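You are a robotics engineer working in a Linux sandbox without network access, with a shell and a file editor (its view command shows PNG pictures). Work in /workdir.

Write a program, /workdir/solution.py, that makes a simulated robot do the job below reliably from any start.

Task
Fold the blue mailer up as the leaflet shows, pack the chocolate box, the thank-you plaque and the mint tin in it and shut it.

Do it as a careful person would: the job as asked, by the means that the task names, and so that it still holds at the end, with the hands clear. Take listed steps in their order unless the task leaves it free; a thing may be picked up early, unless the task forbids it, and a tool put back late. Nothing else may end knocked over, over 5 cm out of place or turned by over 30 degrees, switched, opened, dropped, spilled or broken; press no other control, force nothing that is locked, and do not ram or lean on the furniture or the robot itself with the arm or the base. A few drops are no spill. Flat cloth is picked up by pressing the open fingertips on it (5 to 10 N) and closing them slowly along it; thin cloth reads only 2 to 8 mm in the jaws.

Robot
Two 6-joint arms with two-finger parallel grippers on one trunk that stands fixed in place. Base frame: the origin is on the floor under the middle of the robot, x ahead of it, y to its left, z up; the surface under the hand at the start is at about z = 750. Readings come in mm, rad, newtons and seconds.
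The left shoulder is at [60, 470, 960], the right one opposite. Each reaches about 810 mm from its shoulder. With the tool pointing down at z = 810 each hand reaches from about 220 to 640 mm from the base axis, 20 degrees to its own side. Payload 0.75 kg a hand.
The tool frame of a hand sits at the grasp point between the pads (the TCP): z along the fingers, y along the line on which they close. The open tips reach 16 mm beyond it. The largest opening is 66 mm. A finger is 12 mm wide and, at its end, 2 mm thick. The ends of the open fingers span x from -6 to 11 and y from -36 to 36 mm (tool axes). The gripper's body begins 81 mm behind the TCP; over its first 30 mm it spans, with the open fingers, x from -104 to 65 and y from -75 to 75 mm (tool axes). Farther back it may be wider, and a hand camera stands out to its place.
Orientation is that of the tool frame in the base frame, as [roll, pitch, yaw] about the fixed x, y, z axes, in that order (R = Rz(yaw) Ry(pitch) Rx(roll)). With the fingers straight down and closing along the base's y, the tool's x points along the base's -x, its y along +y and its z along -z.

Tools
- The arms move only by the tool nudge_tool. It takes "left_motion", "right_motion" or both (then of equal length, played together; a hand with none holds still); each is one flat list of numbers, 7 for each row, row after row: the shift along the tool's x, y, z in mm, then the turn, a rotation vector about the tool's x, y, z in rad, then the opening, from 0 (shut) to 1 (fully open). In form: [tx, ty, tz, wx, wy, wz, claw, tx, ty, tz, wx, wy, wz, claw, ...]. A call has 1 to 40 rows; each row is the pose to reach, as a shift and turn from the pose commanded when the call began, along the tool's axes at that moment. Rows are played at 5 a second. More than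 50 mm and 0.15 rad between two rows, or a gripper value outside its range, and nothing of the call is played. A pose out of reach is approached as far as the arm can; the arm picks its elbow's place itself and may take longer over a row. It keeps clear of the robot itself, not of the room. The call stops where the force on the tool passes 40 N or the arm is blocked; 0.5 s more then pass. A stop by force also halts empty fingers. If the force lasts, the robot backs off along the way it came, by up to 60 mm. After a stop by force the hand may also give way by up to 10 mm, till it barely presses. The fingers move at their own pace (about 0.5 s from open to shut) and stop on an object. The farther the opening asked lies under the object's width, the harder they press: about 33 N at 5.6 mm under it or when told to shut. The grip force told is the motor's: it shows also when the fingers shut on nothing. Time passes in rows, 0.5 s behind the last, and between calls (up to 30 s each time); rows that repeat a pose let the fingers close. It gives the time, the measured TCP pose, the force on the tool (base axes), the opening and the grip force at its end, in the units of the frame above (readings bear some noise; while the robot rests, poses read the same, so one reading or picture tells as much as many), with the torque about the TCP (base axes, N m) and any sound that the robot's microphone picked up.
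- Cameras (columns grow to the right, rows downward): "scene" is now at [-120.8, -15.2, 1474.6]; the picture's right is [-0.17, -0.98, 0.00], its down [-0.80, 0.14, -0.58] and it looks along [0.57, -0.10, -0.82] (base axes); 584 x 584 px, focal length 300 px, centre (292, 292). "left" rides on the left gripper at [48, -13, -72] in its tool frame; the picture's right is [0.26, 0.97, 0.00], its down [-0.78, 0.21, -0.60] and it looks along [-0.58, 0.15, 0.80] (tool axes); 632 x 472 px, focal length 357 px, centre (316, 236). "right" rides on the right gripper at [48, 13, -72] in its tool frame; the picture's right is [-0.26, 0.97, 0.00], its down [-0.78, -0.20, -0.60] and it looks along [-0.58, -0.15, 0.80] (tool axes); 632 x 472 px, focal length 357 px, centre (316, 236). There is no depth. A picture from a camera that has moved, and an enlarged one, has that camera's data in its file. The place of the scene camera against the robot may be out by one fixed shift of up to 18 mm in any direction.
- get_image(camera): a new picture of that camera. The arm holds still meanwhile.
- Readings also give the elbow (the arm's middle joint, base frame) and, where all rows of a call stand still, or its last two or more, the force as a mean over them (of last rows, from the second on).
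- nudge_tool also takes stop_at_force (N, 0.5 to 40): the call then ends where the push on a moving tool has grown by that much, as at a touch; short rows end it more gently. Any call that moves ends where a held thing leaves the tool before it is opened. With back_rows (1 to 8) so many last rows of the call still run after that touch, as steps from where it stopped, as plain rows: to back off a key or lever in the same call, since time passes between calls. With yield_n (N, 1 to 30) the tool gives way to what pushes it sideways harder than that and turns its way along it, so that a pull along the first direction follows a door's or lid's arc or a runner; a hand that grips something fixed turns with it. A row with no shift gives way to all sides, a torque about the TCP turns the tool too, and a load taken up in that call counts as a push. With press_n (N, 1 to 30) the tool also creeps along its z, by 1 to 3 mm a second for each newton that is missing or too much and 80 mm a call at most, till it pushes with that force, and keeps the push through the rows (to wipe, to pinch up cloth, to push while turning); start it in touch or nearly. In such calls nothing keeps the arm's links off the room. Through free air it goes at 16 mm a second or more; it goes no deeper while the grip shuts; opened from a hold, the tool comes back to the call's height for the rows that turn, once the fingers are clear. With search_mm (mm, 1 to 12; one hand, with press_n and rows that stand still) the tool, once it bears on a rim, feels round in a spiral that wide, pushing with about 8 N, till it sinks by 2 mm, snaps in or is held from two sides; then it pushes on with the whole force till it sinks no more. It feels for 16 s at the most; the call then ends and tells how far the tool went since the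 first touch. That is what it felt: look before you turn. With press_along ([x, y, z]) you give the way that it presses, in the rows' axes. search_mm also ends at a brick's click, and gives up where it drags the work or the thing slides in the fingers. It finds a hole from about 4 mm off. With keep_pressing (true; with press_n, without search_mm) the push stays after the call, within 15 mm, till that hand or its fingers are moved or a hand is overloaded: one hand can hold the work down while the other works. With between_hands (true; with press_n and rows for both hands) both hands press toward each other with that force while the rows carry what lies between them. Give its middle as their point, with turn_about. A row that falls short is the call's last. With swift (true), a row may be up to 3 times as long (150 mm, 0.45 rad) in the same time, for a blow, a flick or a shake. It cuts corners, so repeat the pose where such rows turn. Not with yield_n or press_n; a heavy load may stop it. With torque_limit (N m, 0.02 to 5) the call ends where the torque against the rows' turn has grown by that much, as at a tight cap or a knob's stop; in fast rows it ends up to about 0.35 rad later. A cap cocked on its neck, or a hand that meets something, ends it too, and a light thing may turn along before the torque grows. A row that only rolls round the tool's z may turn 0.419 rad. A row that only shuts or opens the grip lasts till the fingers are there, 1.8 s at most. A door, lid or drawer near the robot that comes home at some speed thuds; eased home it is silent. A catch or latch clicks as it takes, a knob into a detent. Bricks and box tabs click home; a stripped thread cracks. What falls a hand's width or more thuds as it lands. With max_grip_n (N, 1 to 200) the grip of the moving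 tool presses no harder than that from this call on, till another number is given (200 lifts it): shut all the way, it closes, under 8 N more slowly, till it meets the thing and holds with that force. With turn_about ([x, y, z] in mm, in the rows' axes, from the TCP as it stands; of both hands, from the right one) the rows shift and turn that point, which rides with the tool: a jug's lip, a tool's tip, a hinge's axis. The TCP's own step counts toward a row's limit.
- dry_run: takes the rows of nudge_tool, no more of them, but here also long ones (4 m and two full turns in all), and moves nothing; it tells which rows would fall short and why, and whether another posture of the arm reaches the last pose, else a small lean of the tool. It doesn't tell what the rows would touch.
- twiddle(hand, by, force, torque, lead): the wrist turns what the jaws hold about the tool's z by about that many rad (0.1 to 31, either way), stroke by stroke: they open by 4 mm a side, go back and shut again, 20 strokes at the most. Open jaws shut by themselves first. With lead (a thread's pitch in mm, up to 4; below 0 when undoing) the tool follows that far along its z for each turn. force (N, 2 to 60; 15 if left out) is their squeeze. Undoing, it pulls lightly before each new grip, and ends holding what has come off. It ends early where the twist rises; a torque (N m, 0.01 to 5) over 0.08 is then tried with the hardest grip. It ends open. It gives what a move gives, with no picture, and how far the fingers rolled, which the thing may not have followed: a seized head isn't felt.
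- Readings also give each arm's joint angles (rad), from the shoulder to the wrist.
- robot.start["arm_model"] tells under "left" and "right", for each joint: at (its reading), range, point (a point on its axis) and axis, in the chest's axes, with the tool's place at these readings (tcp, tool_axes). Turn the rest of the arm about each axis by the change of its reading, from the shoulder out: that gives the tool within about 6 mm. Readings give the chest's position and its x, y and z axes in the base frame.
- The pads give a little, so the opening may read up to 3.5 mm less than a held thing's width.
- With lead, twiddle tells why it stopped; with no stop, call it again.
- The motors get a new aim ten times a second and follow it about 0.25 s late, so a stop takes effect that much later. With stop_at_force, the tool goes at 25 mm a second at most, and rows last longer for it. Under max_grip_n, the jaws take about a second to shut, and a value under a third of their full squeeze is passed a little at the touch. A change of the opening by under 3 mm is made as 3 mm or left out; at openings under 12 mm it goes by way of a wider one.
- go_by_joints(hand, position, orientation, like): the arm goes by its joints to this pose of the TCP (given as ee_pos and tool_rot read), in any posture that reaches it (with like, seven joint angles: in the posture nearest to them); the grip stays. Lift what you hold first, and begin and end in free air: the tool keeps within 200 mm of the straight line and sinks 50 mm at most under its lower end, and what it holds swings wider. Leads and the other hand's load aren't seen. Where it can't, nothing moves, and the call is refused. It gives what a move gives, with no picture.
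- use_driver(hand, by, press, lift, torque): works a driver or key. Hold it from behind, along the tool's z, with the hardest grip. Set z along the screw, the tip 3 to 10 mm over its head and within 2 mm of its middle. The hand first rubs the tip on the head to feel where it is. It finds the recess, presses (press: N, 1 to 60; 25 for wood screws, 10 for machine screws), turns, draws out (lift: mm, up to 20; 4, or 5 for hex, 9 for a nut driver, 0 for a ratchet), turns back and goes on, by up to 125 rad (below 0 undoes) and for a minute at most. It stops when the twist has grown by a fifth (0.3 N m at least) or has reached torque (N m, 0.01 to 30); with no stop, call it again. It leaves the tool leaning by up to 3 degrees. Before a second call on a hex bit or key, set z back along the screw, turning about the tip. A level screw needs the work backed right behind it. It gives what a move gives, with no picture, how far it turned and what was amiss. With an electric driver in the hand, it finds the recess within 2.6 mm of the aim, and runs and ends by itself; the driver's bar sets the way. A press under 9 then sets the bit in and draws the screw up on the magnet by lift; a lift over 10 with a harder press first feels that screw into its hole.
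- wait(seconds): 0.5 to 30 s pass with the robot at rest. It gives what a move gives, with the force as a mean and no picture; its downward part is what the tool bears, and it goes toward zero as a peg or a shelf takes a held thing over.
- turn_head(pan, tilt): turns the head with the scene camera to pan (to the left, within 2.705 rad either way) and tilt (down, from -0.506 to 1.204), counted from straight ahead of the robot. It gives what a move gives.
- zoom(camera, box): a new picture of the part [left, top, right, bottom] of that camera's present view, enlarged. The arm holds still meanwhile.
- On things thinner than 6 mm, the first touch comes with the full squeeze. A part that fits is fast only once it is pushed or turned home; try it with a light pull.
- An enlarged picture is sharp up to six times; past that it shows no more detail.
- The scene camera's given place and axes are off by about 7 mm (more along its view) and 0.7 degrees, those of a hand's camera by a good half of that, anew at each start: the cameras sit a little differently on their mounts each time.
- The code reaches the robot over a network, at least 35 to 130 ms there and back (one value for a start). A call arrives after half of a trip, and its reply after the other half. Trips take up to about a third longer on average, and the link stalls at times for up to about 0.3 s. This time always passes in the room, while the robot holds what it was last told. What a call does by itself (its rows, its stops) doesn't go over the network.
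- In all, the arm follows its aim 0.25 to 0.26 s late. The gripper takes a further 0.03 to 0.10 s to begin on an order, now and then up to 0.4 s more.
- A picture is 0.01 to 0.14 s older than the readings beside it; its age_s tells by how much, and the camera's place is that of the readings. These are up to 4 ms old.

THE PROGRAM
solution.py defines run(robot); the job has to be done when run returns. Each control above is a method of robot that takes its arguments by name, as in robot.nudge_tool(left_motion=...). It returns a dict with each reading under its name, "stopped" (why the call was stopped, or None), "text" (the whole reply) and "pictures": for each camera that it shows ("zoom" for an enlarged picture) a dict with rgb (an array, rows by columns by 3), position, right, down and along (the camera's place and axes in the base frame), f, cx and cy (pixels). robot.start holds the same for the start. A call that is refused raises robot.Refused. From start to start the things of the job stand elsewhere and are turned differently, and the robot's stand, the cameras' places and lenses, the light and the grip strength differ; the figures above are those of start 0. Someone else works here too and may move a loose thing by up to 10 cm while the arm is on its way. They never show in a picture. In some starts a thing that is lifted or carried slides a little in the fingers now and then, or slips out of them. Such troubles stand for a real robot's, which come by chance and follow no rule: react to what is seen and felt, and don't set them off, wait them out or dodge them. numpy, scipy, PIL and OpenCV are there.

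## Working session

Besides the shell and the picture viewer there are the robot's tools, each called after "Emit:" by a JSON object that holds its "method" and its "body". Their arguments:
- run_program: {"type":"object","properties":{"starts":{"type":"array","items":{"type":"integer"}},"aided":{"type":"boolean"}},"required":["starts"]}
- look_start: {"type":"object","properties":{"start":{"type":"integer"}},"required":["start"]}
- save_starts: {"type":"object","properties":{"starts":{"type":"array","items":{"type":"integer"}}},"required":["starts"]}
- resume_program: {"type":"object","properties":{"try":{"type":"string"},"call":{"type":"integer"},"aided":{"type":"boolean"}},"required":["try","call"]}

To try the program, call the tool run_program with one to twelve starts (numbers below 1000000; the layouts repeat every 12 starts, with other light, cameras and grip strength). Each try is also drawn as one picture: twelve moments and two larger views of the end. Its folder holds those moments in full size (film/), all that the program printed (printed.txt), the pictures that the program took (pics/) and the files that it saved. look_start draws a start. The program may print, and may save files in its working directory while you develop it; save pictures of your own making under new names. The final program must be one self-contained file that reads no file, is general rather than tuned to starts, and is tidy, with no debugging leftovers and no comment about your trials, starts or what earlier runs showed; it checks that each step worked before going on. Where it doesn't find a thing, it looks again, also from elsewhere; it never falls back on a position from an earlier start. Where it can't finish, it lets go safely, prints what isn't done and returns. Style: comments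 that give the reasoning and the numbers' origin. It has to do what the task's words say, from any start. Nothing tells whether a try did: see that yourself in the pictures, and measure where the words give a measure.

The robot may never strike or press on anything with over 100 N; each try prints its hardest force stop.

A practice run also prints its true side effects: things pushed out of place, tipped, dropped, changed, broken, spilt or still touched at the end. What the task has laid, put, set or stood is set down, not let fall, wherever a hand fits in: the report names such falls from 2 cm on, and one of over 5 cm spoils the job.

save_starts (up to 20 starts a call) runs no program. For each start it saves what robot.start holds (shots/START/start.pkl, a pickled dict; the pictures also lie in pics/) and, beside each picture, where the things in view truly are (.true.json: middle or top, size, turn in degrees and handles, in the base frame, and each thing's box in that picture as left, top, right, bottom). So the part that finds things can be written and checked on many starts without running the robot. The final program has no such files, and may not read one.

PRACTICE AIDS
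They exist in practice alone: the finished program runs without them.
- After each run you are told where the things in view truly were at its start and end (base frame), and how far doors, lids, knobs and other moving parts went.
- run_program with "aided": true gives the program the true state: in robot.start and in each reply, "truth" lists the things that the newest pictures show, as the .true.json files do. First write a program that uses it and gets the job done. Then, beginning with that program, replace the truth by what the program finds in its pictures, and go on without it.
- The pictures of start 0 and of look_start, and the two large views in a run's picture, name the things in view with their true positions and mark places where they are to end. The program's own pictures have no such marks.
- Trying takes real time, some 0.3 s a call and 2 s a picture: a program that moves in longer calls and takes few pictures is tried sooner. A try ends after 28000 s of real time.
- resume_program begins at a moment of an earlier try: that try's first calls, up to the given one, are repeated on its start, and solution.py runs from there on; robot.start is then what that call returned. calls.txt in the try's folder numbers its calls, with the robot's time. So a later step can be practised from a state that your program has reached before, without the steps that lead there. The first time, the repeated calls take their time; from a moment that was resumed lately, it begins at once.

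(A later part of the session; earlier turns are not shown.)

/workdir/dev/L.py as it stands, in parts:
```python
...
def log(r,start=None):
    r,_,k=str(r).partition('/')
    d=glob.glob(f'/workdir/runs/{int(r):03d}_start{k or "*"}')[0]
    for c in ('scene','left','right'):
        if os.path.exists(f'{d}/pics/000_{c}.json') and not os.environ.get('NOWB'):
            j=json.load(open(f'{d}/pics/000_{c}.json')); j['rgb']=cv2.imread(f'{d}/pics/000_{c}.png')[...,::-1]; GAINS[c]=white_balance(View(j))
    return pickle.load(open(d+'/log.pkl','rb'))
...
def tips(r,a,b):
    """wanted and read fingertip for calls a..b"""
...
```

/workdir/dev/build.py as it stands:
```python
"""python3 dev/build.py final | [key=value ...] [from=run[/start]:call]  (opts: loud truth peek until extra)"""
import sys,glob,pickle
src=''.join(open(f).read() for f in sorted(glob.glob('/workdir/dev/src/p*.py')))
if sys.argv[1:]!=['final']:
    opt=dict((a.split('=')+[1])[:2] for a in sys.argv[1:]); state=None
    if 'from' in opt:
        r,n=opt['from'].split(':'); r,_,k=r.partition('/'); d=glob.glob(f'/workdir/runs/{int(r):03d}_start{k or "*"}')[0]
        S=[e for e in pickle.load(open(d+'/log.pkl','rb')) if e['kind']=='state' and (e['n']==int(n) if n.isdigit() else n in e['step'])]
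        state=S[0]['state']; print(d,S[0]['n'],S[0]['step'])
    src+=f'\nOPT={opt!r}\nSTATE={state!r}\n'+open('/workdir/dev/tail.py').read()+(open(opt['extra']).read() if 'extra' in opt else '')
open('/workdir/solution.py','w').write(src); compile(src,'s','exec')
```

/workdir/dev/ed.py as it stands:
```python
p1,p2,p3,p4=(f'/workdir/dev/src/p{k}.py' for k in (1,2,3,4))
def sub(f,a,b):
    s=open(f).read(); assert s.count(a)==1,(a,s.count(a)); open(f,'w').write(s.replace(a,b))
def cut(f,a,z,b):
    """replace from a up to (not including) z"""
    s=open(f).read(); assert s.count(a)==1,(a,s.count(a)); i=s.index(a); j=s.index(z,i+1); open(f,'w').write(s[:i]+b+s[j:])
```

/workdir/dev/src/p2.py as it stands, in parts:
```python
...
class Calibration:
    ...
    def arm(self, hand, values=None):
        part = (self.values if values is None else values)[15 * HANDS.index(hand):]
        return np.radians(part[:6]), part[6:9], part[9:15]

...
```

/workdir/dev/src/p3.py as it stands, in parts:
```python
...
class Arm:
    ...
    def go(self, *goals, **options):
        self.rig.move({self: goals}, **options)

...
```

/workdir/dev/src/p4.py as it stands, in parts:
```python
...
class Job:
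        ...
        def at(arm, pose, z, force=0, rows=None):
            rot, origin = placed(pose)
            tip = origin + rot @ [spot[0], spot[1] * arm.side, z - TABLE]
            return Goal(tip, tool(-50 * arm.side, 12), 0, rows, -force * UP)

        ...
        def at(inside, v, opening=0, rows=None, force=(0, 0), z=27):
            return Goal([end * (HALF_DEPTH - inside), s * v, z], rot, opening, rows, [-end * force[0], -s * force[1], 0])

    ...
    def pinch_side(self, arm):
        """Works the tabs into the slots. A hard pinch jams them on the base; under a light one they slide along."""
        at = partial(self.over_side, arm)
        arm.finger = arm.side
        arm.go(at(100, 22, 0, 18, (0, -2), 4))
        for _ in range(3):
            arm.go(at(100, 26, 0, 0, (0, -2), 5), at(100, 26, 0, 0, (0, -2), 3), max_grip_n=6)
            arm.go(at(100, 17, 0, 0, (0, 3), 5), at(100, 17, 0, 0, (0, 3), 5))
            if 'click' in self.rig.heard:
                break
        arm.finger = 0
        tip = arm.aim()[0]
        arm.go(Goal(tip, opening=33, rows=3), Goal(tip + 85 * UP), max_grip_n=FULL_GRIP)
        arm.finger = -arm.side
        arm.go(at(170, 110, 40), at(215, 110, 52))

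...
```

Emit:
{"method": "resume_program", "body": {"try": "081_start32", "call": 377, "aided": true}}

```text
start 32: the program ran to its end; ended at 846 s after 35 calls; force stops 0; side effects: gift box is still touched; gift box lid is still touched; gift box right inner is still touched; picture: runs/087_start32/film.png
truly, at the start (base frame, mm): blue mailer middle [343.0, -31.0, 751.0], turned -57.0 degrees; chocolate box middle [323.0, 376.0, 758.0], turned -72.0 degrees; blue mailer inside top [346.0, -29.0, 753.0], turned -57.0 degrees; thank-you plaque middle [319.0, -282.0, 758.0], turned -71.0 degrees; mint tin middle [459.0, -374.0, 758.0], turned -100.0 degrees; blue mailer left back ear middle [356.0, 120.0, 751.0], turned to 0.0 degrees (shut 90.0, open 0.0); blue mailer back wall middle [422.0, 20.0, 751.0], turned to -0.0 degrees (shut 90.0, open 0.0); blue mailer left outer wall middle [269.0, 83.0, 751.0], turned to -0.0 degrees (shut 90.0, open 0.0); blue mailer left wall top middle [247.0, 118.0, 751.0], turned to 0.0 degrees (shut 90.0, open 0.0); blue mailer left lid wing middle [437.0, 166.0, 751.0], turned to 0.0 degrees (shut 90.0, open 0.0); blue mailer lid middle [500.0, 70.0, 751.0], turned to -0.0 degrees (shut 90.0, open 0.0); blue mailer left front ear middle [200.0, 20.0, 751.0], turned to -0.0 degrees (shut 90.0, open 0.0); blue mailer left inner wall middle [225.0, 151.0, 751.0], turned to 0.0 degrees (shut 90.0, open 0.0); blue mailer front wall middle [264.0, -82.0, 751.0], turned to -0.0 degrees (shut 90.0, open 0.0); blue mailer right back ear middle [486.0, -82.0, 751.0], turned to 0.0 degrees (shut 90.0, open 0.0); blue mailer right front ear middle [330.0, -182.0, 751.0], turned to -0.0 degrees (shut 90.0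, open 0.0)
truly, at the end (base frame, mm): blue mailer middle [399.0, -25.0, 751.0], turned -89.0 degrees; chocolate box middle [325.0, 480.0, 758.0], turned -90.0 degrees; blue mailer inside top [403.0, -25.0, 753.0], turned -89.0 degrees; thank-you plaque middle [315.0, -474.0, 758.0], turned -89.0 degrees; mint tin middle [456.0, -477.0, 758.0], turned -90.0 degrees; blue mailer right inner wall middle [400.0, -117.0, 790.0], turned to 90.6 degrees (shut 90.0, open 0.0); blue mailer right outer wall middle [401.0, -124.0, 789.0], turned to 89.6 degrees (shut 90.0, open 0.0); blue mailer right front ear middle [368.0, -121.0, 789.0], turned to 89.5 degrees (shut 90.0, open 0.0); blue mailer right wall top middle [400.0, -120.0, 827.0], turned to 89.0 degrees (shut 90.0, open 0.0); blue mailer back wall middle [457.0, -24.0, 789.0], turned to 87.9 degrees (shut 90.0, open 0.0); blue mailer front wall middle [341.0, -26.0, 789.0], turned to 87.6 degrees (shut 90.0, open 0.0); blue mailer left inner wall middle [397.0, 110.0, 850.0], turned to 2.2 degrees (shut 90.0, open 0.0); blue mailer left wall top middle [397.0, 121.0, 812.0], turned to 55.6 degrees (shut 90.0, open 0.0); blue mailer left outer wall middle [397.0, 98.0, 780.0], turned to 49.1 degrees (shut 90.0, open 0.0); blue mailer right lid wing middle [495.0, -138.0, 868.0], turned to 13.7 degrees (shut 90.0, open 0.0); blue mailer left lid wing middle [497.0, 91.0, 863.0], turned to 0.2 degrees (shut 90.0, open 0.0)
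truly, parts that move: blue mailer left back ear turns from 90 (shut) to 0 (open) degrees: 0 at the start, 0 to 93.6 on the way, 93.6 at the end; blue mailer back wall turns from 90 (shut) to 0 (open) degrees: -0 at the start, -0 to 87.9 on the way, 87.9 at the end; blue mailer left outer wall turns from 90 (shut) to 0 (open) degrees: -0 at the start, -0 to 90.4 on the way, 49.1 at the end; blue mailer left wall top turns from 90 (shut) to 0 (open) degrees: 0 at the start, 0 to 95.5 on the way, 55.6 at the end; blue mailer left lid wing turns from 90 (shut) to 0 (open) degrees: 0 at the start, 0 to 0.2 on the way, 0.2 at the end; blue mailer lid turns from 90 (shut) to 0 (open) degrees: -0 at the start, -45.1 to -0 on the way, -45.1 at the end; blue mailer left front ear turns from 90 (shut) to 0 (open) degrees: -0 at the start, -0 to 93.6 on the way, 93.6 at the end; blue mailer left inner wall turns from 90 (shut) to 0 (open) degrees: 0 at the start, -11 to 10.1 on the way, 2.2 at the end
377 RAISE THE LEFT SIDE t=797
379      [399.7 -24.9   0.6] l[-21.  199.6 132.7] miss[-1.  -0.4  2.7] w0.0
381      [399.5 -24.9   1.1] l[-19.8 200.5 131.5] miss[0.2 0.5 1.5] w65.9
383      [399.5 -24.9   1.1] l[  1.  270.4 101.1] miss[1.  0.4 1.1] w65.9
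385      [399.6 -24.8   0.6] l[  3.  215.   48.1] miss[ 3.  -1.8  2.4] w1.8
387      [399.4 -24.4   1.4] liw=-11 lbe=89 lwt=6 low=82 fw=87 lfe=88 l[  1.4 121.2 135.3] miss[1.4 5.4 0.7] w1.8
390      [399.1 -24.4   1.3] liw=-0 lwt=18 l[  0.1 229.  134.6] miss[ 0.1 -0.3  5.2] w40.0
392      [399.1 -24.4   1.3]
394      [399.1 -24.4   1.3]
396      [399.2 -24.4   1.3] low=35 l[  3.5 263.9  10. ] miss[ 3.5 -0.1  3. ] w0.0
398      [399.2 -24.4   1.3] liw=2 lwt=33 low=85 l[-1.2 93.4 99.8] miss[-1.2 -1.   0.4] w0.0
400      [399.2 -24.4   1.3] lbe=92 lwt=82 low=90 lfe=92 l[-6.1 57.2 84.4] miss[-6.1 -0.8 -3.6] w0.0
402      [399.4 -24.4   1.4] lwt=90 l[-6.5 58.  78.6] miss[-6.5 -0.  -2.4] w0.0
404      [399.4 -24.4   1.4] lwt=94 l[-6.6 59.7 77.1] miss[-6.6  1.7 -2.9] w0.0
406      [399.4 -24.4   1.4] lwt=96 l[-6.7 59.  75.6] miss[-6.7  1.  -2.4] w0.0
409      [399.4 -24.4   1.4] lwt=56 low=49 l[ -0.3 215.  105.2] miss[-0.3 -0.   3.2] w0.0
412   at [398.7 -25.6   1.6] err [-0.7 -1.2  0.2] lid=-43 low=49/49 lwt=45/56 liw=13/2 fw=88/88 bw=86/88 3 looks
```

```bash
cd /workdir && python3 - <<'E'
exec(open('dev/ed.py').read())
sub(p4,'''        for _ in range(3):
            arm.go(at(100, 26''','''        for _ in range(5):
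            arm.go(at(100, 26''')
E
sed -i 's/self.rig,self.pan/self.rig,self.pan/' dev/dry2.py; python3 dev/dry2.py 2>&1 | tail -14 | cut -c1-200; python3 dev/build.py
```

```text
0 [13.8  0.   8.9] undone [] 381 calls 3711.0 rows 127 pics
1 [ 6.9 12.   8.9] undone [] 382 calls 3697.0 rows 127 pics
2 [-6.9 12.   8.9] undone [] 382 calls 3663.0 rows 127 pics
3 [-7.8  0.   8.9] undone [] 381 calls 3711.0 rows 127 pics
4 [ -6.9 -12.    8.9] undone [] 380 calls 3691.0 rows 127 pics
5 [  6.9 -12.    8.9] undone [] 382 calls 3670.0 rows 127 pics
6 [12.   6.9 -3.9] undone [] 382 calls 3684.0 rows 127 pics
7 [ 0.  13.8 -3.9] undone [] 381 calls 3688.0 rows 127 pics
8 [-7.8  6.9 -3.9] undone [] 381 calls 3687.0 rows 127 pics
9 [-7.8 -6.9 -3.9] undone [] 382 calls 3664.0 rows 127 pics
10 [ -0.  -13.8  -3.9] undone [] 382 calls 3687.0 rows 127 pics
11 [12.  -6.9 -3.9] undone [] 381 calls 3667.0 rows 127 pics
```

Emit:
{"method": "run_program", "body": {"starts": [27,33,34,35,36,37,38,41], "aided": true}}

```text
start 27: the program ran to its end; ended at 1183 s after 562 calls; force stops 0; side effects: none; picture: runs/088_start27/film.png
truly, at the start (base frame, mm): blue mailer middle [313.0, -18.0, 751.0], turned -123.0 degrees; chocolate box middle [460.0, 370.0, 758.0], turned -89.0 degrees; blue mailer inside top [316.0, -20.0, 753.0], turned -123.0 degrees; thank-you plaque middle [322.0, -264.0, 758.0], turned -87.0 degrees; mint tin middle [516.0, -340.0, 758.0], turned -76.0 degrees; blue mailer left outer wall middle [387.0, 96.0, 751.0], turned to -0.0 degrees (shut 90.0, open 0.0); blue mailer left front ear middle [300.0, 133.0, 751.0], turned to -0.0 degrees (shut 90.0, open 0.0); blue mailer left wall top middle [409.0, 131.0, 751.0], turned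 to 0.0 degrees (shut 90.0, open 0.0); blue mailer left inner wall middle [431.0, 164.0, 751.0], turned to 0.0 degrees (shut 90.0, open 0.0); blue mailer left back ear middle [456.0, 33.0, 751.0], turned to 0.0 degrees (shut 90.0, open 0.0); blue mailer front wall middle [234.0, 33.0, 751.0], turned to -0.0 degrees (shut 90.0, open 0.0); blue mailer back wall middle [392.0, -69.0, 751.0], turned to -0.0 degrees (shut 90.0, open 0.0); blue mailer right lid wing middle [406.0, -215.0, 751.0], turned to 0.0 degrees (shut 90.0, open 0.0); blue mailer right back ear middle [325.0, -169.0, 751.0], turned to 0.0 degrees (shut 90.0, open 0.0); blue mailer left lid wing middle [531.0, -22.0, 751.0], turned to 0.0 degrees (shut 90.0, open 0.0); blue mailer right wall top middle [217.0, -166.0, 751.0], turned to 0.0 degrees (shut 90.0, open 0.0)
truly, at the end (base frame, mm): blue mailer middle [387.0, 1.0, 751.0], turned -81.0 degrees; blue mailer left wall top middle [372.0, 94.0, 827.0], turned to 89.3 degrees (shut 90.0, open 0.0); blue mailer right wall top middle [403.0, -93.0, 827.0], turned to 89.0 degrees (shut 90.0, open 0.0); blue mailer left outer wall middle [371.0, 98.0, 789.0], turned to 89.6 degrees (shut 90.0, open 0.0); blue mailer left front ear middle [341.0, 89.0, 788.0], turned to 89.5 degrees (shut 90.0, open 0.0); blue mailer right front ear middle [371.0, -98.0, 788.0], turned to 89.5 degrees (shut 90.0, open 0.0); blue mailer left inner wall middle [373.0, 91.0, 790.0], turned to 90.2 degrees (shut 90.0, open 0.0); blue mailer left lid wing middle [376.0, 83.0, 797.0], turned to 98.6 degrees (shut 90.0, open 0.0); blue mailer right outer wall middle [403.0, -97.0, 789.0], turned to 89.6 degrees (shut 90.0, open 0.0); blue mailer right inner wall middle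 [402.0, -90.0, 790.0], turned to 90.4 degrees (shut 90.0, open 0.0); blue mailer right lid wing middle [403.0, -81.0, 797.0], turned to 98.5 degrees (shut 90.0, open 0.0); mailer leaflet middle [695.0, 345.0, 883.0], turned -79.0 degrees
truly, parts that move: blue mailer left outer wall turns from 90 (shut) to 0 (open) degrees: -0 at the start, -0 to 90.4 on the way, 89.6 at the end; blue mailer left front ear turns from 90 (shut) to 0 (open) degrees: -0 at the start, -63.4 to 172 on the way, 89.5 at the end; blue mailer left wall top turns from 90 (shut) to 0 (open) degrees: 0 at the start, -1.7 to 99.4 on the way, 89.3 at the end; blue mailer left inner wall turns from 90 (shut) to 0 (open) degrees: 0 at the start, -0.1 to 109.8 on the way, 90.2 at the end; blue mailer left back ear turns from 90 (shut) to 0 (open) degrees: 0 at the start, -78.8 to 172 on the way, 89.5 at the end; blue mailer front wall turns from 90 (shut) to 0 (open) degrees: -0 at the start, -0 to 156.7 on the way, 89.3 at the end; blue mailer back wall turns from 90 (shut) to 0 (open) degrees: -0 at the start, -0 to 162 on the way, 91 at the end; blue mailer right lid wing turns from 90 (shut) to 0 (open) degrees: 0 at the start, 0 to 172 on the way, 98.5 at the end
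562 DONE

start 33: the program ran to its end; ended at 1197 s after 579 calls; force stops 0; side effects: none; picture: runs/088_start33/film.png
truly, at the start (base frame, mm): blue mailer middle [285.0, -40.0, 751.0], turned -87.0 degrees; chocolate box middle [416.0, 382.0, 758.0], turned -91.0 degrees; blue mailer inside top [289.0, -39.0, 753.0], turned -87.0 degrees; thank-you plaque middle [298.0, -398.0, 758.0], turned -121.0 degrees; mint tin middle [398.0, -318.0, 758.0], turned -96.0 degrees; blue mailer right inner wall middle [296.0, -256.0, 751.0], turned to 0.0 degrees (shut 90.0, open 0.0); blue mailer right back ear middle [384.0, -155.0, 751.0], turned to 0.0 degrees (shut 90.0, open 0.0); blue mailer right wall top middle [294.0, -216.0, 751.0], turned to 0.0 degrees (shut 90.0, open 0.0); blue mailer right outer wall middle [292.0, -176.0, 751.0], turned to -0.0 degrees (shut 90.0, open 0.0); blue mailer right lid wing middle [476.0, -145.0, 751.0], turned to 0.0 degrees (shut 90.0, open 0.0); blue mailer left outer wall middle [277.0, 96.0, 751.0], turned to -0.0 degrees (shut 90.0, open 0.0); blue mailer left wall top middle [275.0, 137.0, 751.0], turned to 0.0 degrees (shut 90.0, open 0.0); blue mailer left back ear middle [371.0, 85.0, 751.0], turned to 0.0 degrees (shut 90.0, open 0.0); blue mailer left inner wall middle [273.0, 177.0, 751.0], turned to 0.0 degrees (shut 90.0, open 0.0); blue mailer right front ear middle [199.0, -165.0, 751.0], turned to -0.0 degrees (shut 90.0, open 0.0); blue mailer back wall middle [379.0, -35.0, 751.0], turned to -0.0 degrees (shut 90.0, open 0.0)
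truly, at the end (base frame, mm): blue mailer middle [389.0, 3.0, 751.0], turned -81.0 degrees; blue mailer left wall top middle [374.0, 97.0, 827.0], turned to 89.4 degrees (shut 90.0, open 0.0); blue mailer right wall top middle [404.0, -91.0, 827.0], turned to 88.2 degrees (shut 90.0, open 0.0); blue mailer left outer wall middle [374.0, 100.0, 789.0], turned to 89.6 degrees (shut 90.0, open 0.0); blue mailer right front ear middle [373.0, -96.0, 788.0], turned to 89.5 degrees (shut 90.0, open 0.0); blue mailer left front ear middle [343.0, 92.0, 788.0], turned to 89.5 degrees (shut 90.0, open 0.0); blue mailer left inner wall middle [375.0, 93.0, 790.0], turned to 90.0 degrees (shut 90.0, open 0.0); blue mailer right outer wall middle [405.0, -95.0, 789.0], turned to 89.6 degrees (shut 90.0, open 0.0); blue mailer left lid wing middle [378.0, 85.0, 797.0], turned to 98.5 degrees (shut 90.0, open 0.0); blue mailer right inner wall middle [403.0, -88.0, 790.0], turned to 91.2 degrees (shut 90.0, open 0.0); blue mailer right lid wing middle [404.0, -79.0, 797.0], turned to 98.5 degrees (shut 90.0, open 0.0)
truly, parts that move: blue mailer right inner wall turns from 90 (shut) to 0 (open) degrees: 0 at the start, 0 to 109.8 on the way, 91.2 at the end; blue mailer right back ear turns from 90 (shut) to 0 (open) degrees: 0 at the start, -78.9 to 172 on the way, 89.5 at the end; blue mailer right wall top turns from 90 (shut) to 0 (open) degrees: 0 at the start, -1.5 to 95.5 on the way, 88.2 at the end; blue mailer right outer wall turns from 90 (shut) to 0 (open) degrees: -0 at the start, -0 to 90.7 on the way, 89.6 at the end; blue mailer right lid wing turns from 90 (shut) to 0 (open) degrees: 0 at the start, 0 to 172 on the way, 98.5 at the end; blue mailer left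 outer wall turns from 90 (shut) to 0 (open) degrees: -0 at the start, -0 to 90.3 on the way, 89.6 at the end; blue mailer left wall top turns from 90 (shut) to 0 (open) degrees: 0 at the start, 0 to 99.4 on the way, 89.4 at the end; blue mailer left back ear turns from 90 (shut) to 0 (open) degrees: 0 at the start, -78.9 to 172 on the way, 89.5 at the end
579 DONE

start 34: the program ran to its end; ended at 1151 s after 552 calls; force stops 0; side effects: none; picture: runs/088_start34/film.png
truly, at the start (base frame, mm): blue mailer middle [316.0, -68.0, 751.0], turned -125.0 degrees; chocolate box middle [389.0, 362.0, 758.0], turned -84.0 degrees; blue mailer inside top [319.0, -70.0, 753.0], turned -125.0 degrees; thank-you plaque middle [295.0, -390.0, 758.0], turned -99.0 degrees; mint tin middle [435.0, -371.0, 758.0], turned -60.0 degrees; blue mailer left front ear middle [309.0, 84.0, 751.0], turned to -0.0 degrees (shut 90.0, open 0.0); blue mailer left outer wall middle [394.0, 43.0, 751.0], turned to -0.0 degrees (shut 90.0, open 0.0); blue mailer left wall top middle [417.0, 77.0, 751.0], turned to 0.0 degrees (shut 90.0, open 0.0); blue mailer left inner wall middle [440.0, 110.0, 751.0], turned to 0.0 degrees (shut 90.0, open 0.0); blue mailer front wall middle [239.0, -14.0, 751.0], turned to -0.0 degrees (shut 90.0, open 0.0); blue mailer right lid wing middle [402.0, -269.0, 751.0], turned to 0.0 degrees (shut 90.0, open 0.0); blue mailer right back ear middle [322.0, -220.0, 751.0], turned to 0.0 degrees (shut 90.0, open 0.0); blue mailer left back ear middle [461.0, -23.0, 751.0], turned to 0.0 degrees (shut 90.0, open 0.0); blue mailer back wall middle [393.0, -122.0, 751.0], turned to -0.0 degrees (shut 90.0, open 0.0); blue mailer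 lid middle [468.0, -175.0, 751.0], turned to -0.0 degrees (shut 90.0, open 0.0); blue mailer right outer wall middle [238.0, -179.0, 751.0], turned to -0.0 degrees (shut 90.0, open 0.0)
truly, at the end (base frame, mm): blue mailer middle [387.0, 2.0, 751.0], turned -81.0 degrees; blue mailer left wall top middle [372.0, 96.0, 827.0], turned to 88.9 degrees (shut 90.0, open 0.0); blue mailer right wall top middle [401.0, -92.0, 827.0], turned to 88.2 degrees (shut 90.0, open 0.0); blue mailer left outer wall middle [372.0, 99.0, 789.0], turned to 89.6 degrees (shut 90.0, open 0.0); blue mailer right front ear middle [370.0, -97.0, 788.0], turned to 89.6 degrees (shut 90.0, open 0.0); blue mailer left front ear middle [341.0, 91.0, 788.0], turned to 89.5 degrees (shut 90.0, open 0.0); blue mailer left inner wall middle [373.0, 92.0, 790.0], turned to 90.6 degrees (shut 90.0, open 0.0); blue mailer right outer wall middle [402.0, -95.0, 789.0], turned to 89.6 degrees (shut 90.0, open 0.0); blue mailer left lid wing middle [376.0, 84.0, 797.0], turned to 98.6 degrees (shut 90.0, open 0.0); blue mailer right inner wall middle [401.0, -88.0, 790.0], turned to 91.2 degrees (shut 90.0, open 0.0); blue mailer right lid wing middle [401.0, -79.0, 797.0], turned to 98.6 degrees (shut 90.0, open 0.0); mailer leaflet middle [699.0, 343.0, 883.0], turned -86.0 degrees
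truly, parts that move: blue mailer left front ear turns from 90 (shut) to 0 (open) degrees: -0 at the start, -54.7 to 172 on the way, 89.5 at the end; blue mailer left outer wall turns from 90 (shut) to 0 (open) degrees: -0 at the start, -0 to 90.3 on the way, 89.6 at the end; blue mailer left wall top turns from 90 (shut) to 0 (open) degrees: 0 at the start, 0 to 99.5 on the way, 88.9 at the end; blue mailer left inner wall turns from 90 (shut) to 0 (open) degrees: 0 at the start, -0.1 to 108.7 on the way, 90.6 at the end; blue mailer front wall turns from 90 (shut) to 0 (open) degrees: -0 at the start, -0 to 154.1 on the way, 89.3 at the end; blue mailer right lid wing turns from 90 (shut) to 0 (open) degrees: 0 at the start, 0 to 172 on the way, 98.6 at the end; blue mailer right back ear turns from 90 (shut) to 0 (open) degrees: 0 at the start, -78.8 to 172 on the way, 89.5 at the end; blue mailer left back ear turns from 90 (shut) to 0 (open) degrees: 0 at the start, -78.8 to 172 on the way, 89.5 at the end
move the mint tin out of the way: the mint tin is not in the fingers
552 DONE

start 35: the program ran to its end; ended at 1350 s after 625 calls; force stops 0; side effects: none; picture: runs/088_start35/film.png
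truly, at the start (base frame, mm): blue mailer middle [323.0, 10.0, 751.0], turned -72.0 degrees; chocolate box middle [328.0, 343.0, 758.0], turned -95.0 degrees; blue mailer inside top [327.0, 11.0, 753.0], turned -72.0 degrees; thank-you plaque middle [315.0, -350.0, 758.0], turned -72.0 degrees; mint tin middle [415.0, -395.0, 758.0], turned -93.0 degrees; blue mailer back wall middle [413.0, 39.0, 751.0], turned to -0.0 degrees (shut 90.0, open 0.0); blue mailer left back ear middle [374.0, 153.0, 751.0], turned to 0.0 degrees (shut 90.0, open 0.0); blue mailer left outer wall middle [281.0, 139.0, 751.0], turned to -0.0 degrees (shut 90.0, open 0.0); blue mailer left wall top middle [268.0, 178.0, 751.0], turned to 0.0 degrees (shut 90.0, open 0.0); blue mailer front wall middle [234.0, -19.0, 751.0], turned to -0.0 degrees (shut 90.0, open 0.0); blue mailer left front ear middle [198.0, 96.0, 751.0], turned to -0.0 degrees (shut 90.0, open 0.0); blue mailer lid middle [500.0, 68.0, 751.0], turned to -0.0 degrees (shut 90.0, open 0.0); blue mailer left lid wing middle [464.0, 177.0, 751.0], turned to 0.0 degrees (shut 90.0, open 0.0); blue mailer right back ear middle [448.0, -75.0, 751.0], turned to 0.0 degrees (shut 90.0, open 0.0); blue mailer left inner wall middle [256.0, 216.0, 751.0], turned to 0.0 degrees (shut 90.0, open 0.0); blue mailer right outer wall middle [365.0, -119.0, 751.0], turned to -0.0 degrees (shut 90.0, open 0.0)
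truly, at the end (base frame, mm): blue mailer middle [402.0, 3.0, 751.0], turned -82.0 degrees; blue mailer left wall top middle [388.0, 97.0, 827.0], turned to 89.6 degrees (shut 90.0, open 0.0); blue mailer right wall top middle [416.0, -91.0, 827.0], turned to 88.1 degrees (shut 90.0, open 0.0); blue mailer left outer wall middle [388.0, 100.0, 789.0], turned to 89.6 degrees (shut 90.0, open 0.0); mailer leaflet middle [677.0, 371.0, 883.0], turned -80.0 degrees; blue mailer right front ear middle [384.0, -96.0, 788.0], turned to 89.5 degrees (shut 90.0, open 0.0); blue mailer left front ear middle [357.0, 92.0, 788.0], turned to 89.5 degrees (shut 90.0, open 0.0); blue mailer left inner wall middle [389.0, 93.0, 790.0], turned to 89.9 degrees (shut 90.0, open 0.0); blue mailer left lid wing middle [392.0, 85.0, 797.0], turned to 98.5 degrees (shut 90.0, open 0.0); blue mailer right outer wall middle [416.0, -95.0, 789.0], turned to 89.6 degrees (shut 90.0, open 0.0); blue mailer right inner wall middle [415.0, -88.0, 790.0], turned to 91.4 degrees (shut 90.0, open 0.0); blue mailer right lid wing middle [416.0, -79.0, 797.0], turned to 98.5 degrees (shut 90.0, open 0.0)
truly, parts that move: blue mailer back wall turns from 90 (shut) to 0 (open) degrees: -0 at the start, -0 to 161.9 on the way, 91 at the end; blue mailer left back ear turns from 90 (shut) to 0 (open) degrees: 0 at the start, -78.8 to 172 on the way, 89.5 at the end; blue mailer left outer wall turns from 90 (shut) to 0 (open) degrees: -0 at the start, -0 to 90.3 on the way, 89.6 at the end; blue mailer left wall top turns from 90 (shut) to 0 (open) degrees: 0 at the start, -2.9 to 99.4 on the way, 89.6 at the end; blue mailer front wall turns from 90 (shut) to 0 (open) degrees: -0 at the start, -0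 to 155.7 on the way, 89.3 at the end; blue mailer left front ear turns from 90 (shut) to 0 (open) degrees: -0 at the start, -60.1 to 172 on the way, 89.5 at the end; blue mailer lid turns from 90 (shut) to 0 (open) degrees: -0 at the start, -78.3 to 91.4 on the way, 91.4 at the end; blue mailer left lid wing turns from 90 (shut) to 0 (open) degrees: 0 at the start, -0.1 to 172 on the way, 98.5 at the end
move the mint tin out of the way: the mint tin is not in the fingers
625 DONE

start 36: the program ran to its end; ended at 1120 s after 520 calls; force stops 0; side effects: none; picture: runs/088_start36/film.png
truly, at the start (base frame, mm): blue mailer middle [266.0, -38.0, 751.0], turned -91.0 degrees; chocolate box middle [468.0, 252.0, 758.0], turned -97.0 degrees; blue mailer inside top [270.0, -38.0, 753.0], turned -91.0 degrees; thank-you plaque middle [321.0, -409.0, 758.0], turned -100.0 degrees; mint tin middle [508.0, -266.0, 758.0], turned -116.0 degrees; blue mailer left back ear middle [360.0, 81.0, 751.0], turned to 0.0 degrees (shut 90.0, open 0.0); blue mailer back wall middle [360.0, -39.0, 751.0], turned to -0.0 degrees (shut 90.0, open 0.0); blue mailer left outer wall middle [268.0, 98.0, 751.0], turned to -0.0 degrees (shut 90.0, open 0.0); blue mailer left lid wing middle [454.0, 75.0, 751.0], turned to 0.0 degrees (shut 90.0, open 0.0); blue mailer lid middle [453.0, -40.0, 751.0], turned to -0.0 degrees (shut 90.0, open 0.0); blue mailer left wall top middle [268.0, 139.0, 751.0], turned to 0.0 degrees (shut 90.0, open 0.0); blue mailer left inner wall middle [269.0, 179.0, 751.0], turned to 0.0 degrees (shut 90.0, open 0.0); blue mailer right back ear middle [357.0, -159.0, 751.0], turned to 0.0 degrees (shut 90.0, open 0.0); blue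 mailer tuck flap middle [541.0, -41.0, 751.0], turned to -0.0 degrees (shut 90.0, open 0.0); blue mailer right lid wing middle [451.0, -155.0, 751.0], turned to 0.0 degrees (shut 90.0, open 0.0); blue mailer right outer wall middle [265.0, -174.0, 751.0], turned to -0.0 degrees (shut 90.0, open 0.0)
truly, at the end (base frame, mm): blue mailer middle [395.0, -1.0, 751.0], turned -81.0 degrees; blue mailer left wall top middle [381.0, 93.0, 827.0], turned to 89.2 degrees (shut 90.0, open 0.0); blue mailer right wall top middle [410.0, -95.0, 827.0], turned to 89.4 degrees (shut 90.0, open 0.0); blue mailer left outer wall middle [380.0, 96.0, 789.0], turned to 89.6 degrees (shut 90.0, open 0.0); blue mailer right front ear middle [379.0, -100.0, 788.0], turned to 89.5 degrees (shut 90.0, open 0.0); blue mailer left front ear middle [350.0, 88.0, 788.0], turned to 89.5 degrees (shut 90.0, open 0.0); blue mailer left inner wall middle [381.0, 89.0, 790.0], turned to 90.2 degrees (shut 90.0, open 0.0); blue mailer right outer wall middle [410.0, -99.0, 789.0], turned to 89.6 degrees (shut 90.0, open 0.0); blue mailer left lid wing middle [385.0, 81.0, 797.0], turned to 98.7 degrees (shut 90.0, open 0.0); blue mailer right inner wall middle [409.0, -92.0, 790.0], turned to 90.0 degrees (shut 90.0, open 0.0); blue mailer right lid wing middle [410.0, -83.0, 797.0], turned to 98.6 degrees (shut 90.0, open 0.0); mailer leaflet middle [720.0, 376.0, 883.0], turned -78.0 degrees
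truly, parts that move: blue mailer left back ear turns from 90 (shut) to 0 (open) degrees: 0 at the start, -78.9 to 172 on the way, 89.5 at the end; blue mailer back wall turns from 90 (shut) to 0 (open) degrees: -0 at the start, -0.1 to 161.9 on the way, 91 at the end; blue mailer left outer wall turns from 90 (shut) to 0 (open) degrees: -0 at the start, -0 to 90.4 on the way, 89.6 at the end; blue mailer left lid wing turns from 90 (shut) to 0 (open) degrees: 0 at the start, 0 to 172 on the way, 98.7 at the end; blue mailer lid turns from 90 (shut) to 0 (open) degrees: -0 at the start, -67.9 to 91.4 on the way, 91.4 at the end; blue mailer left wall top turns from 90 (shut) to 0 (open) degrees: 0 at the start, 0 to 99.3 on the way, 89.2 at the end; blue mailer left inner wall turns from 90 (shut) to 0 (open) degrees: 0 at the start, 0 to 109.5 on the way, 90.2 at the end; blue mailer right back ear turns from 90 (shut) to 0 (open) degrees: 0 at the start, -78.9 to 172 on the way, 89.5 at the end
520 DONE

start 37: the program ran to its end; ended at 932 s after 440 calls; force stops 0; side effects: none; picture: runs/088_start37/film.png
truly, at the start (base frame, mm): blue mailer middle [282.0, 7.0, 751.0], turned -85.0 degrees; chocolate box middle [434.0, 357.0, 758.0], turned -63.0 degrees; blue mailer inside top [286.0, 8.0, 753.0], turned -85.0 degrees; thank-you plaque middle [307.0, -408.0, 758.0], turned -112.0 degrees; mint tin middle [441.0, -239.0, 758.0], turned -85.0 degrees; blue mailer left outer wall middle [270.0, 143.0, 751.0], turned to -0.0 degrees (shut 90.0, open 0.0); blue mailer right inner wall middle [301.0, -209.0, 751.0], turned to 0.0 degrees (shut 90.0, open 0.0); blue mailer left back ear middle [364.0, 135.0, 751.0], turned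 to 0.0 degrees (shut 90.0, open 0.0); blue mailer left wall top middle [267.0, 183.0, 751.0], turned to 0.0 degrees (shut 90.0, open 0.0); blue mailer right wall top middle [297.0, -169.0, 751.0], turned to 0.0 degrees (shut 90.0, open 0.0); blue mailer back wall middle [376.0, 15.0, 751.0], turned to -0.0 degrees (shut 90.0, open 0.0); blue mailer front wall middle [189.0, -1.0, 751.0], turned to -0.0 degrees (shut 90.0, open 0.0); blue mailer right outer wall middle [294.0, -128.0, 751.0], turned to -0.0 degrees (shut 90.0, open 0.0); blue mailer left inner wall middle [263.0, 223.0, 751.0], turned to 0.0 degrees (shut 90.0, open 0.0); blue mailer right back ear middle [385.0, -105.0, 751.0], turned to 0.0 degrees (shut 90.0, open 0.0); blue mailer left lid wing middle [457.0, 138.0, 751.0], turned to 0.0 degrees (shut 90.0, open 0.0)
truly, at the end (base frame, mm): blue mailer middle [400.0, -23.0, 751.0], turned -84.0 degrees; chocolate box middle [437.0, 478.0, 758.0], turned -90.0 degrees; blue mailer inside top [404.0, -23.0, 753.0], turned -84.0 degrees; thank-you plaque middle [304.0, -479.0, 758.0], turned -90.0 degrees; mint tin middle [443.0, -478.0, 758.0], turned -89.0 degrees; blue mailer left inner wall middle [379.0, 193.0, 752.0], turned to -0.0 degrees (shut 90.0, open 0.0); blue mailer right wall top middle [410.0, -118.0, 827.0], turned to 88.7 degrees (shut 90.0, open 0.0); blue mailer right lid wing middle [508.0, -128.0, 866.0], turned to 8.1 degrees (shut 90.0, open 0.0); blue mailer left wall top middle [383.0, 153.0, 752.0], turned to -0.0 degrees (shut 90.0, open 0.0); blue mailer right outer wall middle [410.0, -121.0, 789.0], turned to 89.6 degrees (shut 90.0, open 0.0); blue mailer right inner wall middle [410.0, -114.0, 790.0], turned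 to 90.8 degrees (shut 90.0, open 0.0); blue mailer left lid wing middle [487.0, 101.0, 863.0], turned to 0.1 degrees (shut 90.0, open 0.0); blue mailer right back ear middle [442.0, -115.0, 788.0], turned to 89.5 degrees (shut 90.0, open 0.0); blue mailer left outer wall middle [387.0, 112.0, 752.0], turned to 0.0 degrees (shut 90.0, open 0.0); blue mailer left front ear middle [358.0, 75.0, 787.0], turned to 74.9 degrees (shut 90.0, open 0.0); blue mailer left back ear middle [423.0, 82.0, 788.0], turned to 73.7 degrees (shut 90.0, open 0.0)
truly, parts that move: blue mailer left outer wall turns from 90 (shut) to 0 (open) degrees: -0 at the start, -0 to 3 on the way, 0 at the end; blue mailer right inner wall turns from 90 (shut) to 0 (open) degrees: 0 at the start, 0 to 109.9 on the way, 90.8 at the end; blue mailer left back ear turns from 90 (shut) to 0 (open) degrees: 0 at the start, -78.8 to 172 on the way, 73.7 at the end; blue mailer left wall top turns from 90 (shut) to 0 (open) degrees: 0 at the start, 0 to 0.1 on the way, -0 at the end; blue mailer right wall top turns from 90 (shut) to 0 (open) degrees: 0 at the start, -1.7 to 97.8 on the way, 88.7 at the end; blue mailer back wall turns from 90 (shut) to 0 (open) degrees: -0 at the start, -0.1 to 161.9 on the way, 88.4 at the end; blue mailer front wall turns from 90 (shut) to 0 (open) degrees: -0 at the start, -0 to 157.7 on the way, 90.4 at the end; blue mailer right outer wall turns from 90 (shut) to 0 (open) degrees: -0 at the start, -0 to 90.6 on the way, 89.6 at the end
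440 NOT DONE: raise the left side

start 38: the program ran to its end; ended at 1328 s after 626 calls; force stops 1, the hardest at 40 N; side effects: none; picture: runs/088_start38/film.png
truly, at the start (base frame, mm): blue mailer middle [346.0, -65.0, 751.0], turned -74.0 degrees; chocolate box middle [434.0, 376.0, 758.0], turned -63.0 degrees; blue mailer inside top [350.0, -64.0, 753.0], turned -74.0 degrees; thank-you plaque middle [287.0, -351.0, 758.0], turned -83.0 degrees; mint tin middle [449.0, -361.0, 758.0], turned -79.0 degrees; blue mailer left outer wall middle [309.0, 66.0, 751.0], turned to -0.0 degrees (shut 90.0, open 0.0); blue mailer right wall top middle [394.0, -235.0, 751.0], turned to 0.0 degrees (shut 90.0, open 0.0); blue mailer left front ear middle [224.0, 25.0, 751.0], turned to -0.0 degrees (shut 90.0, open 0.0); blue mailer right outer wall middle [383.0, -196.0, 751.0], turned to -0.0 degrees (shut 90.0, open 0.0); blue mailer left wall top middle [297.0, 105.0, 751.0], turned to 0.0 degrees (shut 90.0, open 0.0); blue mailer right inner wall middle [405.0, -274.0, 751.0], turned to 0.0 degrees (shut 90.0, open 0.0); blue mailer right front ear middle [290.0, -206.0, 751.0], turned to -0.0 degrees (shut 90.0, open 0.0); blue mailer left inner wall middle [286.0, 144.0, 751.0], turned to 0.0 degrees (shut 90.0, open 0.0); blue mailer left back ear middle [402.0, 76.0, 751.0], turned to 0.0 degrees (shut 90.0, open 0.0); blue mailer front wall middle [256.0, -91.0, 751.0], turned to -0.0 degrees (shut 90.0, open 0.0); blue mailer right back ear middle [468.0, -155.0, 751.0], turned to 0.0 degrees (shut 90.0, open 0.0)
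truly, at the end (base frame, mm): blue mailer middle [399.0, 3.0, 751.0], turned -83.0 degrees; mailer leaflet middle [657.0, 387.0, 883.0], turned -82.0 degrees; blue mailer left wall top middle [387.0, 98.0, 827.0], turned to 90.0 degrees (shut 90.0, open 0.0); blue mailer right wall top middle [410.0, -91.0, 827.0], turned to 88.2 degrees (shut 90.0, open 0.0); blue mailer left outer wall middle [387.0, 101.0, 789.0], turned to 89.6 degrees (shut 90.0, open 0.0); blue mailer left front ear middle [356.0, 94.0, 788.0], turned to 89.5 degrees (shut 90.0, open 0.0); blue mailer right front ear middle [379.0, -95.0, 788.0], turned to 89.5 degrees (shut 90.0, open 0.0); blue mailer left inner wall middle [388.0, 94.0, 790.0], turned to 89.5 degrees (shut 90.0, open 0.0); blue mailer left lid wing middle [391.0, 86.0, 797.0], turned to 98.8 degrees (shut 90.0, open 0.0); blue mailer right outer wall middle [410.0, -95.0, 789.0], turned to 89.6 degrees (shut 90.0, open 0.0); blue mailer right inner wall middle [410.0, -87.0, 790.0], turned to 91.3 degrees (shut 90.0, open 0.0); blue mailer right lid wing middle [411.0, -79.0, 797.0], turned to 98.7 degrees (shut 90.0, open 0.0)
truly, parts that move: blue mailer left outer wall turns from 90 (shut) to 0 (open) degrees: -0 at the start, -0 to 90.3 on the way, 89.6 at the end; blue mailer right wall top turns from 90 (shut) to 0 (open) degrees: 0 at the start, -1.7 to 97.8 on the way, 88.2 at the end; blue mailer left front ear turns from 90 (shut) to 0 (open) degrees: -0 at the start, -52.8 to 172 on the way, 89.5 at the end; blue mailer right outer wall turns from 90 (shut) to 0 (open) degrees: -0 at the start, -0 to 90.6 on the way, 89.6 at the end; blue mailer left wall top turns from 90 (shut) to 0 (open) degrees: 0 at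 the start, 0 to 99.7 on the way, 90 at the end; blue mailer right inner wall turns from 90 (shut) to 0 (open) degrees: 0 at the start, 0 to 109.8 on the way, 91.3 at the end; blue mailer right front ear turns from 90 (shut) to 0 (open) degrees: -0 at the start, -52.8 to 172 on the way, 89.5 at the end; blue mailer left inner wall turns from 90 (shut) to 0 (open) degrees: 0 at the start, -0.2 to 109.8 on the way, 89.5 at the end
roll in the left side: stopped in row 19 (left hand): the force on the tool passed its limit at 40 N (the readings are from after the stop); the commanded pose is now the measured one
626 DONE

start 41: the program ran to its end; ended at 1138 s after 553 calls; force stops 0; side effects: none; picture: runs/088_start41/film.png
truly, at the start (base frame, mm): blue mailer middle [310.0, -41.0, 751.0], turned -110.0 degrees; chocolate box middle [347.0, 346.0, 758.0], turned -98.0 degrees; blue mailer inside top [313.0, -43.0, 753.0], turned -110.0 degrees; thank-you plaque middle [312.0, -378.0, 758.0], turned -63.0 degrees; mint tin middle [443.0, -311.0, 758.0], turned -105.0 degrees; blue mailer left outer wall middle [356.0, 86.0, 751.0], turned to -0.0 degrees (shut 90.0, open 0.0); blue mailer left wall top middle [370.0, 125.0, 751.0], turned to 0.0 degrees (shut 90.0, open 0.0); blue mailer left back ear middle [438.0, 40.0, 751.0], turned to 0.0 degrees (shut 90.0, open 0.0); blue mailer left front ear middle [264.0, 103.0, 751.0], turned to -0.0 degrees (shut 90.0, open 0.0); blue mailer back wall middle [398.0, -74.0, 751.0], turned to -0.0 degrees (shut 90.0, open 0.0); blue mailer front wall middle [221.0, -9.0, 751.0], turned to -0.0 degrees (shut 90.0, open 0.0); blue mailer left inner wall middle [384.0, 163.0, 751.0], turned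 to 0.0 degrees (shut 90.0, open 0.0); blue mailer left lid wing middle [523.0, 3.0, 751.0], turned to 0.0 degrees (shut 90.0, open 0.0); blue mailer lid middle [485.0, -105.0, 751.0], turned to -0.0 degrees (shut 90.0, open 0.0); blue mailer right outer wall middle [263.0, -169.0, 751.0], turned to -0.0 degrees (shut 90.0, open 0.0); blue mailer right back ear middle [355.0, -186.0, 751.0], turned to 0.0 degrees (shut 90.0, open 0.0)
truly, at the end (base frame, mm): blue mailer middle [392.0, 2.0, 751.0], turned -82.0 degrees; blue mailer left wall top middle [379.0, 96.0, 827.0], turned to 89.9 degrees (shut 90.0, open 0.0); blue mailer right wall top middle [405.0, -92.0, 827.0], turned to 88.7 degrees (shut 90.0, open 0.0); blue mailer right front ear middle [374.0, -97.0, 788.0], turned to 89.6 degrees (shut 90.0, open 0.0); blue mailer left outer wall middle [378.0, 99.0, 789.0], turned to 89.6 degrees (shut 90.0, open 0.0); blue mailer right outer wall middle [406.0, -96.0, 789.0], turned to 89.6 degrees (shut 90.0, open 0.0); blue mailer left front ear middle [348.0, 92.0, 788.0], turned to 89.5 degrees (shut 90.0, open 0.0); blue mailer left inner wall middle [379.0, 92.0, 790.0], turned to 89.5 degrees (shut 90.0, open 0.0); blue mailer right inner wall middle [405.0, -89.0, 790.0], turned to 90.8 degrees (shut 90.0, open 0.0); blue mailer left lid wing middle [383.0, 84.0, 797.0], turned to 98.5 degrees (shut 90.0, open 0.0); blue mailer right lid wing middle [405.0, -80.0, 797.0], turned to 98.5 degrees (shut 90.0, open 0.0)
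truly, parts that move: blue mailer left outer wall turns from 90 (shut) to 0 (open) degrees: -0 at the start, -0 to 90.3 on the way, 89.6 at the end; blue mailer left wall top turns from 90 (shut) to 0 (open) degrees: 0 at the start, 0 to 99.4 on the way, 89.9 at the end; blue mailer left back ear turns from 90 (shut) to 0 (open) degrees: 0 at the start, -78.9 to 172 on the way, 89.5 at the end; blue mailer left front ear turns from 90 (shut) to 0 (open) degrees: -0 at the start, -54.5 to 172 on the way, 89.5 at the end; blue mailer back wall turns from 90 (shut) to 0 (open) degrees: -0 at the start, -0 to 162.1 on the way, 91 at the end; blue mailer front wall turns from 90 (shut) to 0 (open) degrees: -0 at the start, -0 to 154 on the way, 89.3 at the end; blue mailer left inner wall turns from 90 (shut) to 0 (open) degrees: 0 at the start, -0.1 to 109.4 on the way, 89.5 at the end; blue mailer left lid wing turns from 90 (shut) to 0 (open) degrees: 0 at the start, -0.9 to 172 on the way, 98.5 at the end
move the thank-you plaque out of the way: the thank-you plaque is not in the fingers
move the mint tin out of the way: stopped in row 1 (right hand): the held thing left the tool; the commanded pose is now the measured one
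553 DONE
```

```bash
cd /workdir && for d in runs/088_*; do echo -n "${d:9}: "; grep -E "^[0-9]+ [A-Z]{3}" $d/dev.txt | sed 's/^[0-9]* //; s/ t=.*//' | uniq -c | awk '$1>1' | tr -s ' ' | tr '\n' ';'; echo; done; cut -c1-150 runs/088_start37/dev.txt | grep -v "err \[[^]]*\] $" | sed -n '/RAISE THE LEFT/,$p' | head -20; python3 - <<'E'
exec(open('dev/L.py').read())
L=log('88/37'); n=[e['n'] for e in L if e['kind']=='state' and 'raise the left' in e['step']]; print(n)
tips('88/37',n[1]-26,n[1]-8)
E
```

```text
start27:  2 LIFT THE RIGHT WING;
start33:  2 LIFT THE RIGHT WING; 2 ROLL IN THE LEFT SIDE;
start34:  2 MOVE THE MINT TIN OUT OF THE WAY;
start35:  2 LIFT THE RIGHT WING; 2 STAND UP THE FRONT WALL; 4 RAISE THE LEFT SIDE;
start36: 
start37:  3 ROLL IN THE RIGHT SIDE; 5 RAISE THE LEFT SIDE;
start38:  2 LIFT THE RIGHT WING; 2 ROLL IN THE RIGHT SIDE; 3 ROLL IN THE LEFT SIDE;
start41:  2 MOVE THE THANK-YOU PLAQUE OUT OF THE WAY;
331 RAISE THE LEFT SIDE t=676
363   at [395.6 -22.4   6. ] err [-1.4 -0.1 -0. ] lid=-45 low=-0/0 lwt=0/0 liw=0/-0 fw=91/90 bw=86/88 
363 RAISE THE LEFT SIDE t=742
381   at [395.8 -22.2   5.9] err [-1.2  0.1 -0.1] lid=-44 low=-0/0 lwt=0/0 liw=1/-0 fw=91/90 bw=86/88 
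381 RAISE THE LEFT SIDE t=785
399   at [395.8 -22.1   5.9] err [-1.2  0.2 -0.1] lid=-44 low=-0/0 lwt=0/0 liw=0/-0 fw=91/90 bw=86/88 
399 RAISE THE LEFT SIDE t=828
417   at [395.9 -22.1   5.8] err [-1.1  0.3 -0.2] lid=-44 low=-0/0 lwt=0/-0 liw=0/-0 fw=91/90 bw=86/88 
417 RAISE THE LEFT SIDE t=872
435   at [396.1 -22.2   5.7] err [-1.1  0.2 -0.3] lid=-44 low=-0/0 lwt=0/-0 liw=0/-0 fw=91/90 bw=86/88 
440 NOT DONE: raise the left side
[331, 363, 381, 399, 417]
338 l [-30. 200. 130.] miss [ 0.6 -3.8 24.1] [-3.  -1.8  0.3] F [0. 0. 0.] w 20 20.3
338 r [ -8. -62.  60.] miss [1.5 2.  4.6] [ 0.2 -0.6 -0.2] F [0. 0. 0.] w 20 20.0
339 r [  0. -62.  19.] miss [2.2 2.8 4.5] [ 0.3 -0.6  0.3] F [0. 0. 0.] w 56 55.6
340 r [  0. -62.   3.] miss [0.4 0.1 0.7] [-0.  -0.1  0.4] F [  0.   0. -11.] w 56 56.0
344 l [-30. 200. 130.] miss [ 0.4 -3.6 24.7] [-3.1 -1.8  0.3] F [0. 0. 0.] w 20 20.3
344 r [  0. -62.   3.] miss [0.4 0.2 0.6] [ 0.1 -0.2  0.5] F [  0.   0. -18.] w 56 55.9
346 l [-20. 200. 130.] miss [ 1.9 -4.  21.9] [-2.8 -1.8  0.4] F [0. 0. 0.] w 20 20.3
347 l [-20. 200. 130.] miss [ 2.8 -4.3 21.8] [-2.5 -1.7  0.9] F [0. 0. 0.] w 66 65.9
348 l [  0. 270. 100.] miss [ 2.2 -5.7 16.1] [-2.3 -1.2  0.6] F [0. 0. 0.] w 66 65.9
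349 l [  0. 259.  14.] miss [ 4.1 -8.4 18.1] [-2.2 -1.4  1. ] F [0. 0. 0.] w 66 65.9
350 l [ -0. 251.   1.] miss [ -4.3 -12.9   3.8] [-1.1  0.1 -0.6] F [ 0. -4. -2.] w 66 65.9
351 l [ -0. 225.  58.] miss [-1.2 -8.9  5.7] [-1.4 -0.4 -0.2] F [ 0. -3. -2.] w 66 65.9
352 l [ -0. 242.  67.] miss [ 2.8 -2.5  4.5] [-0.6 -0.6 -0. ] F [0. 0. 0.] w 66 65.9
353 l [  0. 330.  60.] miss [ 3.4 -2.   4.3] [-1.1 -0.6 -0.3] F [0. 0. 0.] w 66 65.9
354 l [  0. 280.  50.] miss [-2.9 -5.4  1.9] [-0.9  0.4 -0.4] F [0. 0. 0.] w 0 0.0
355 l [  0. 264.   7.] miss [ 0.2 -6.   3.1] [-1.   0.3 -0.1] F [0. 0. 0.] w 0 0.0
```

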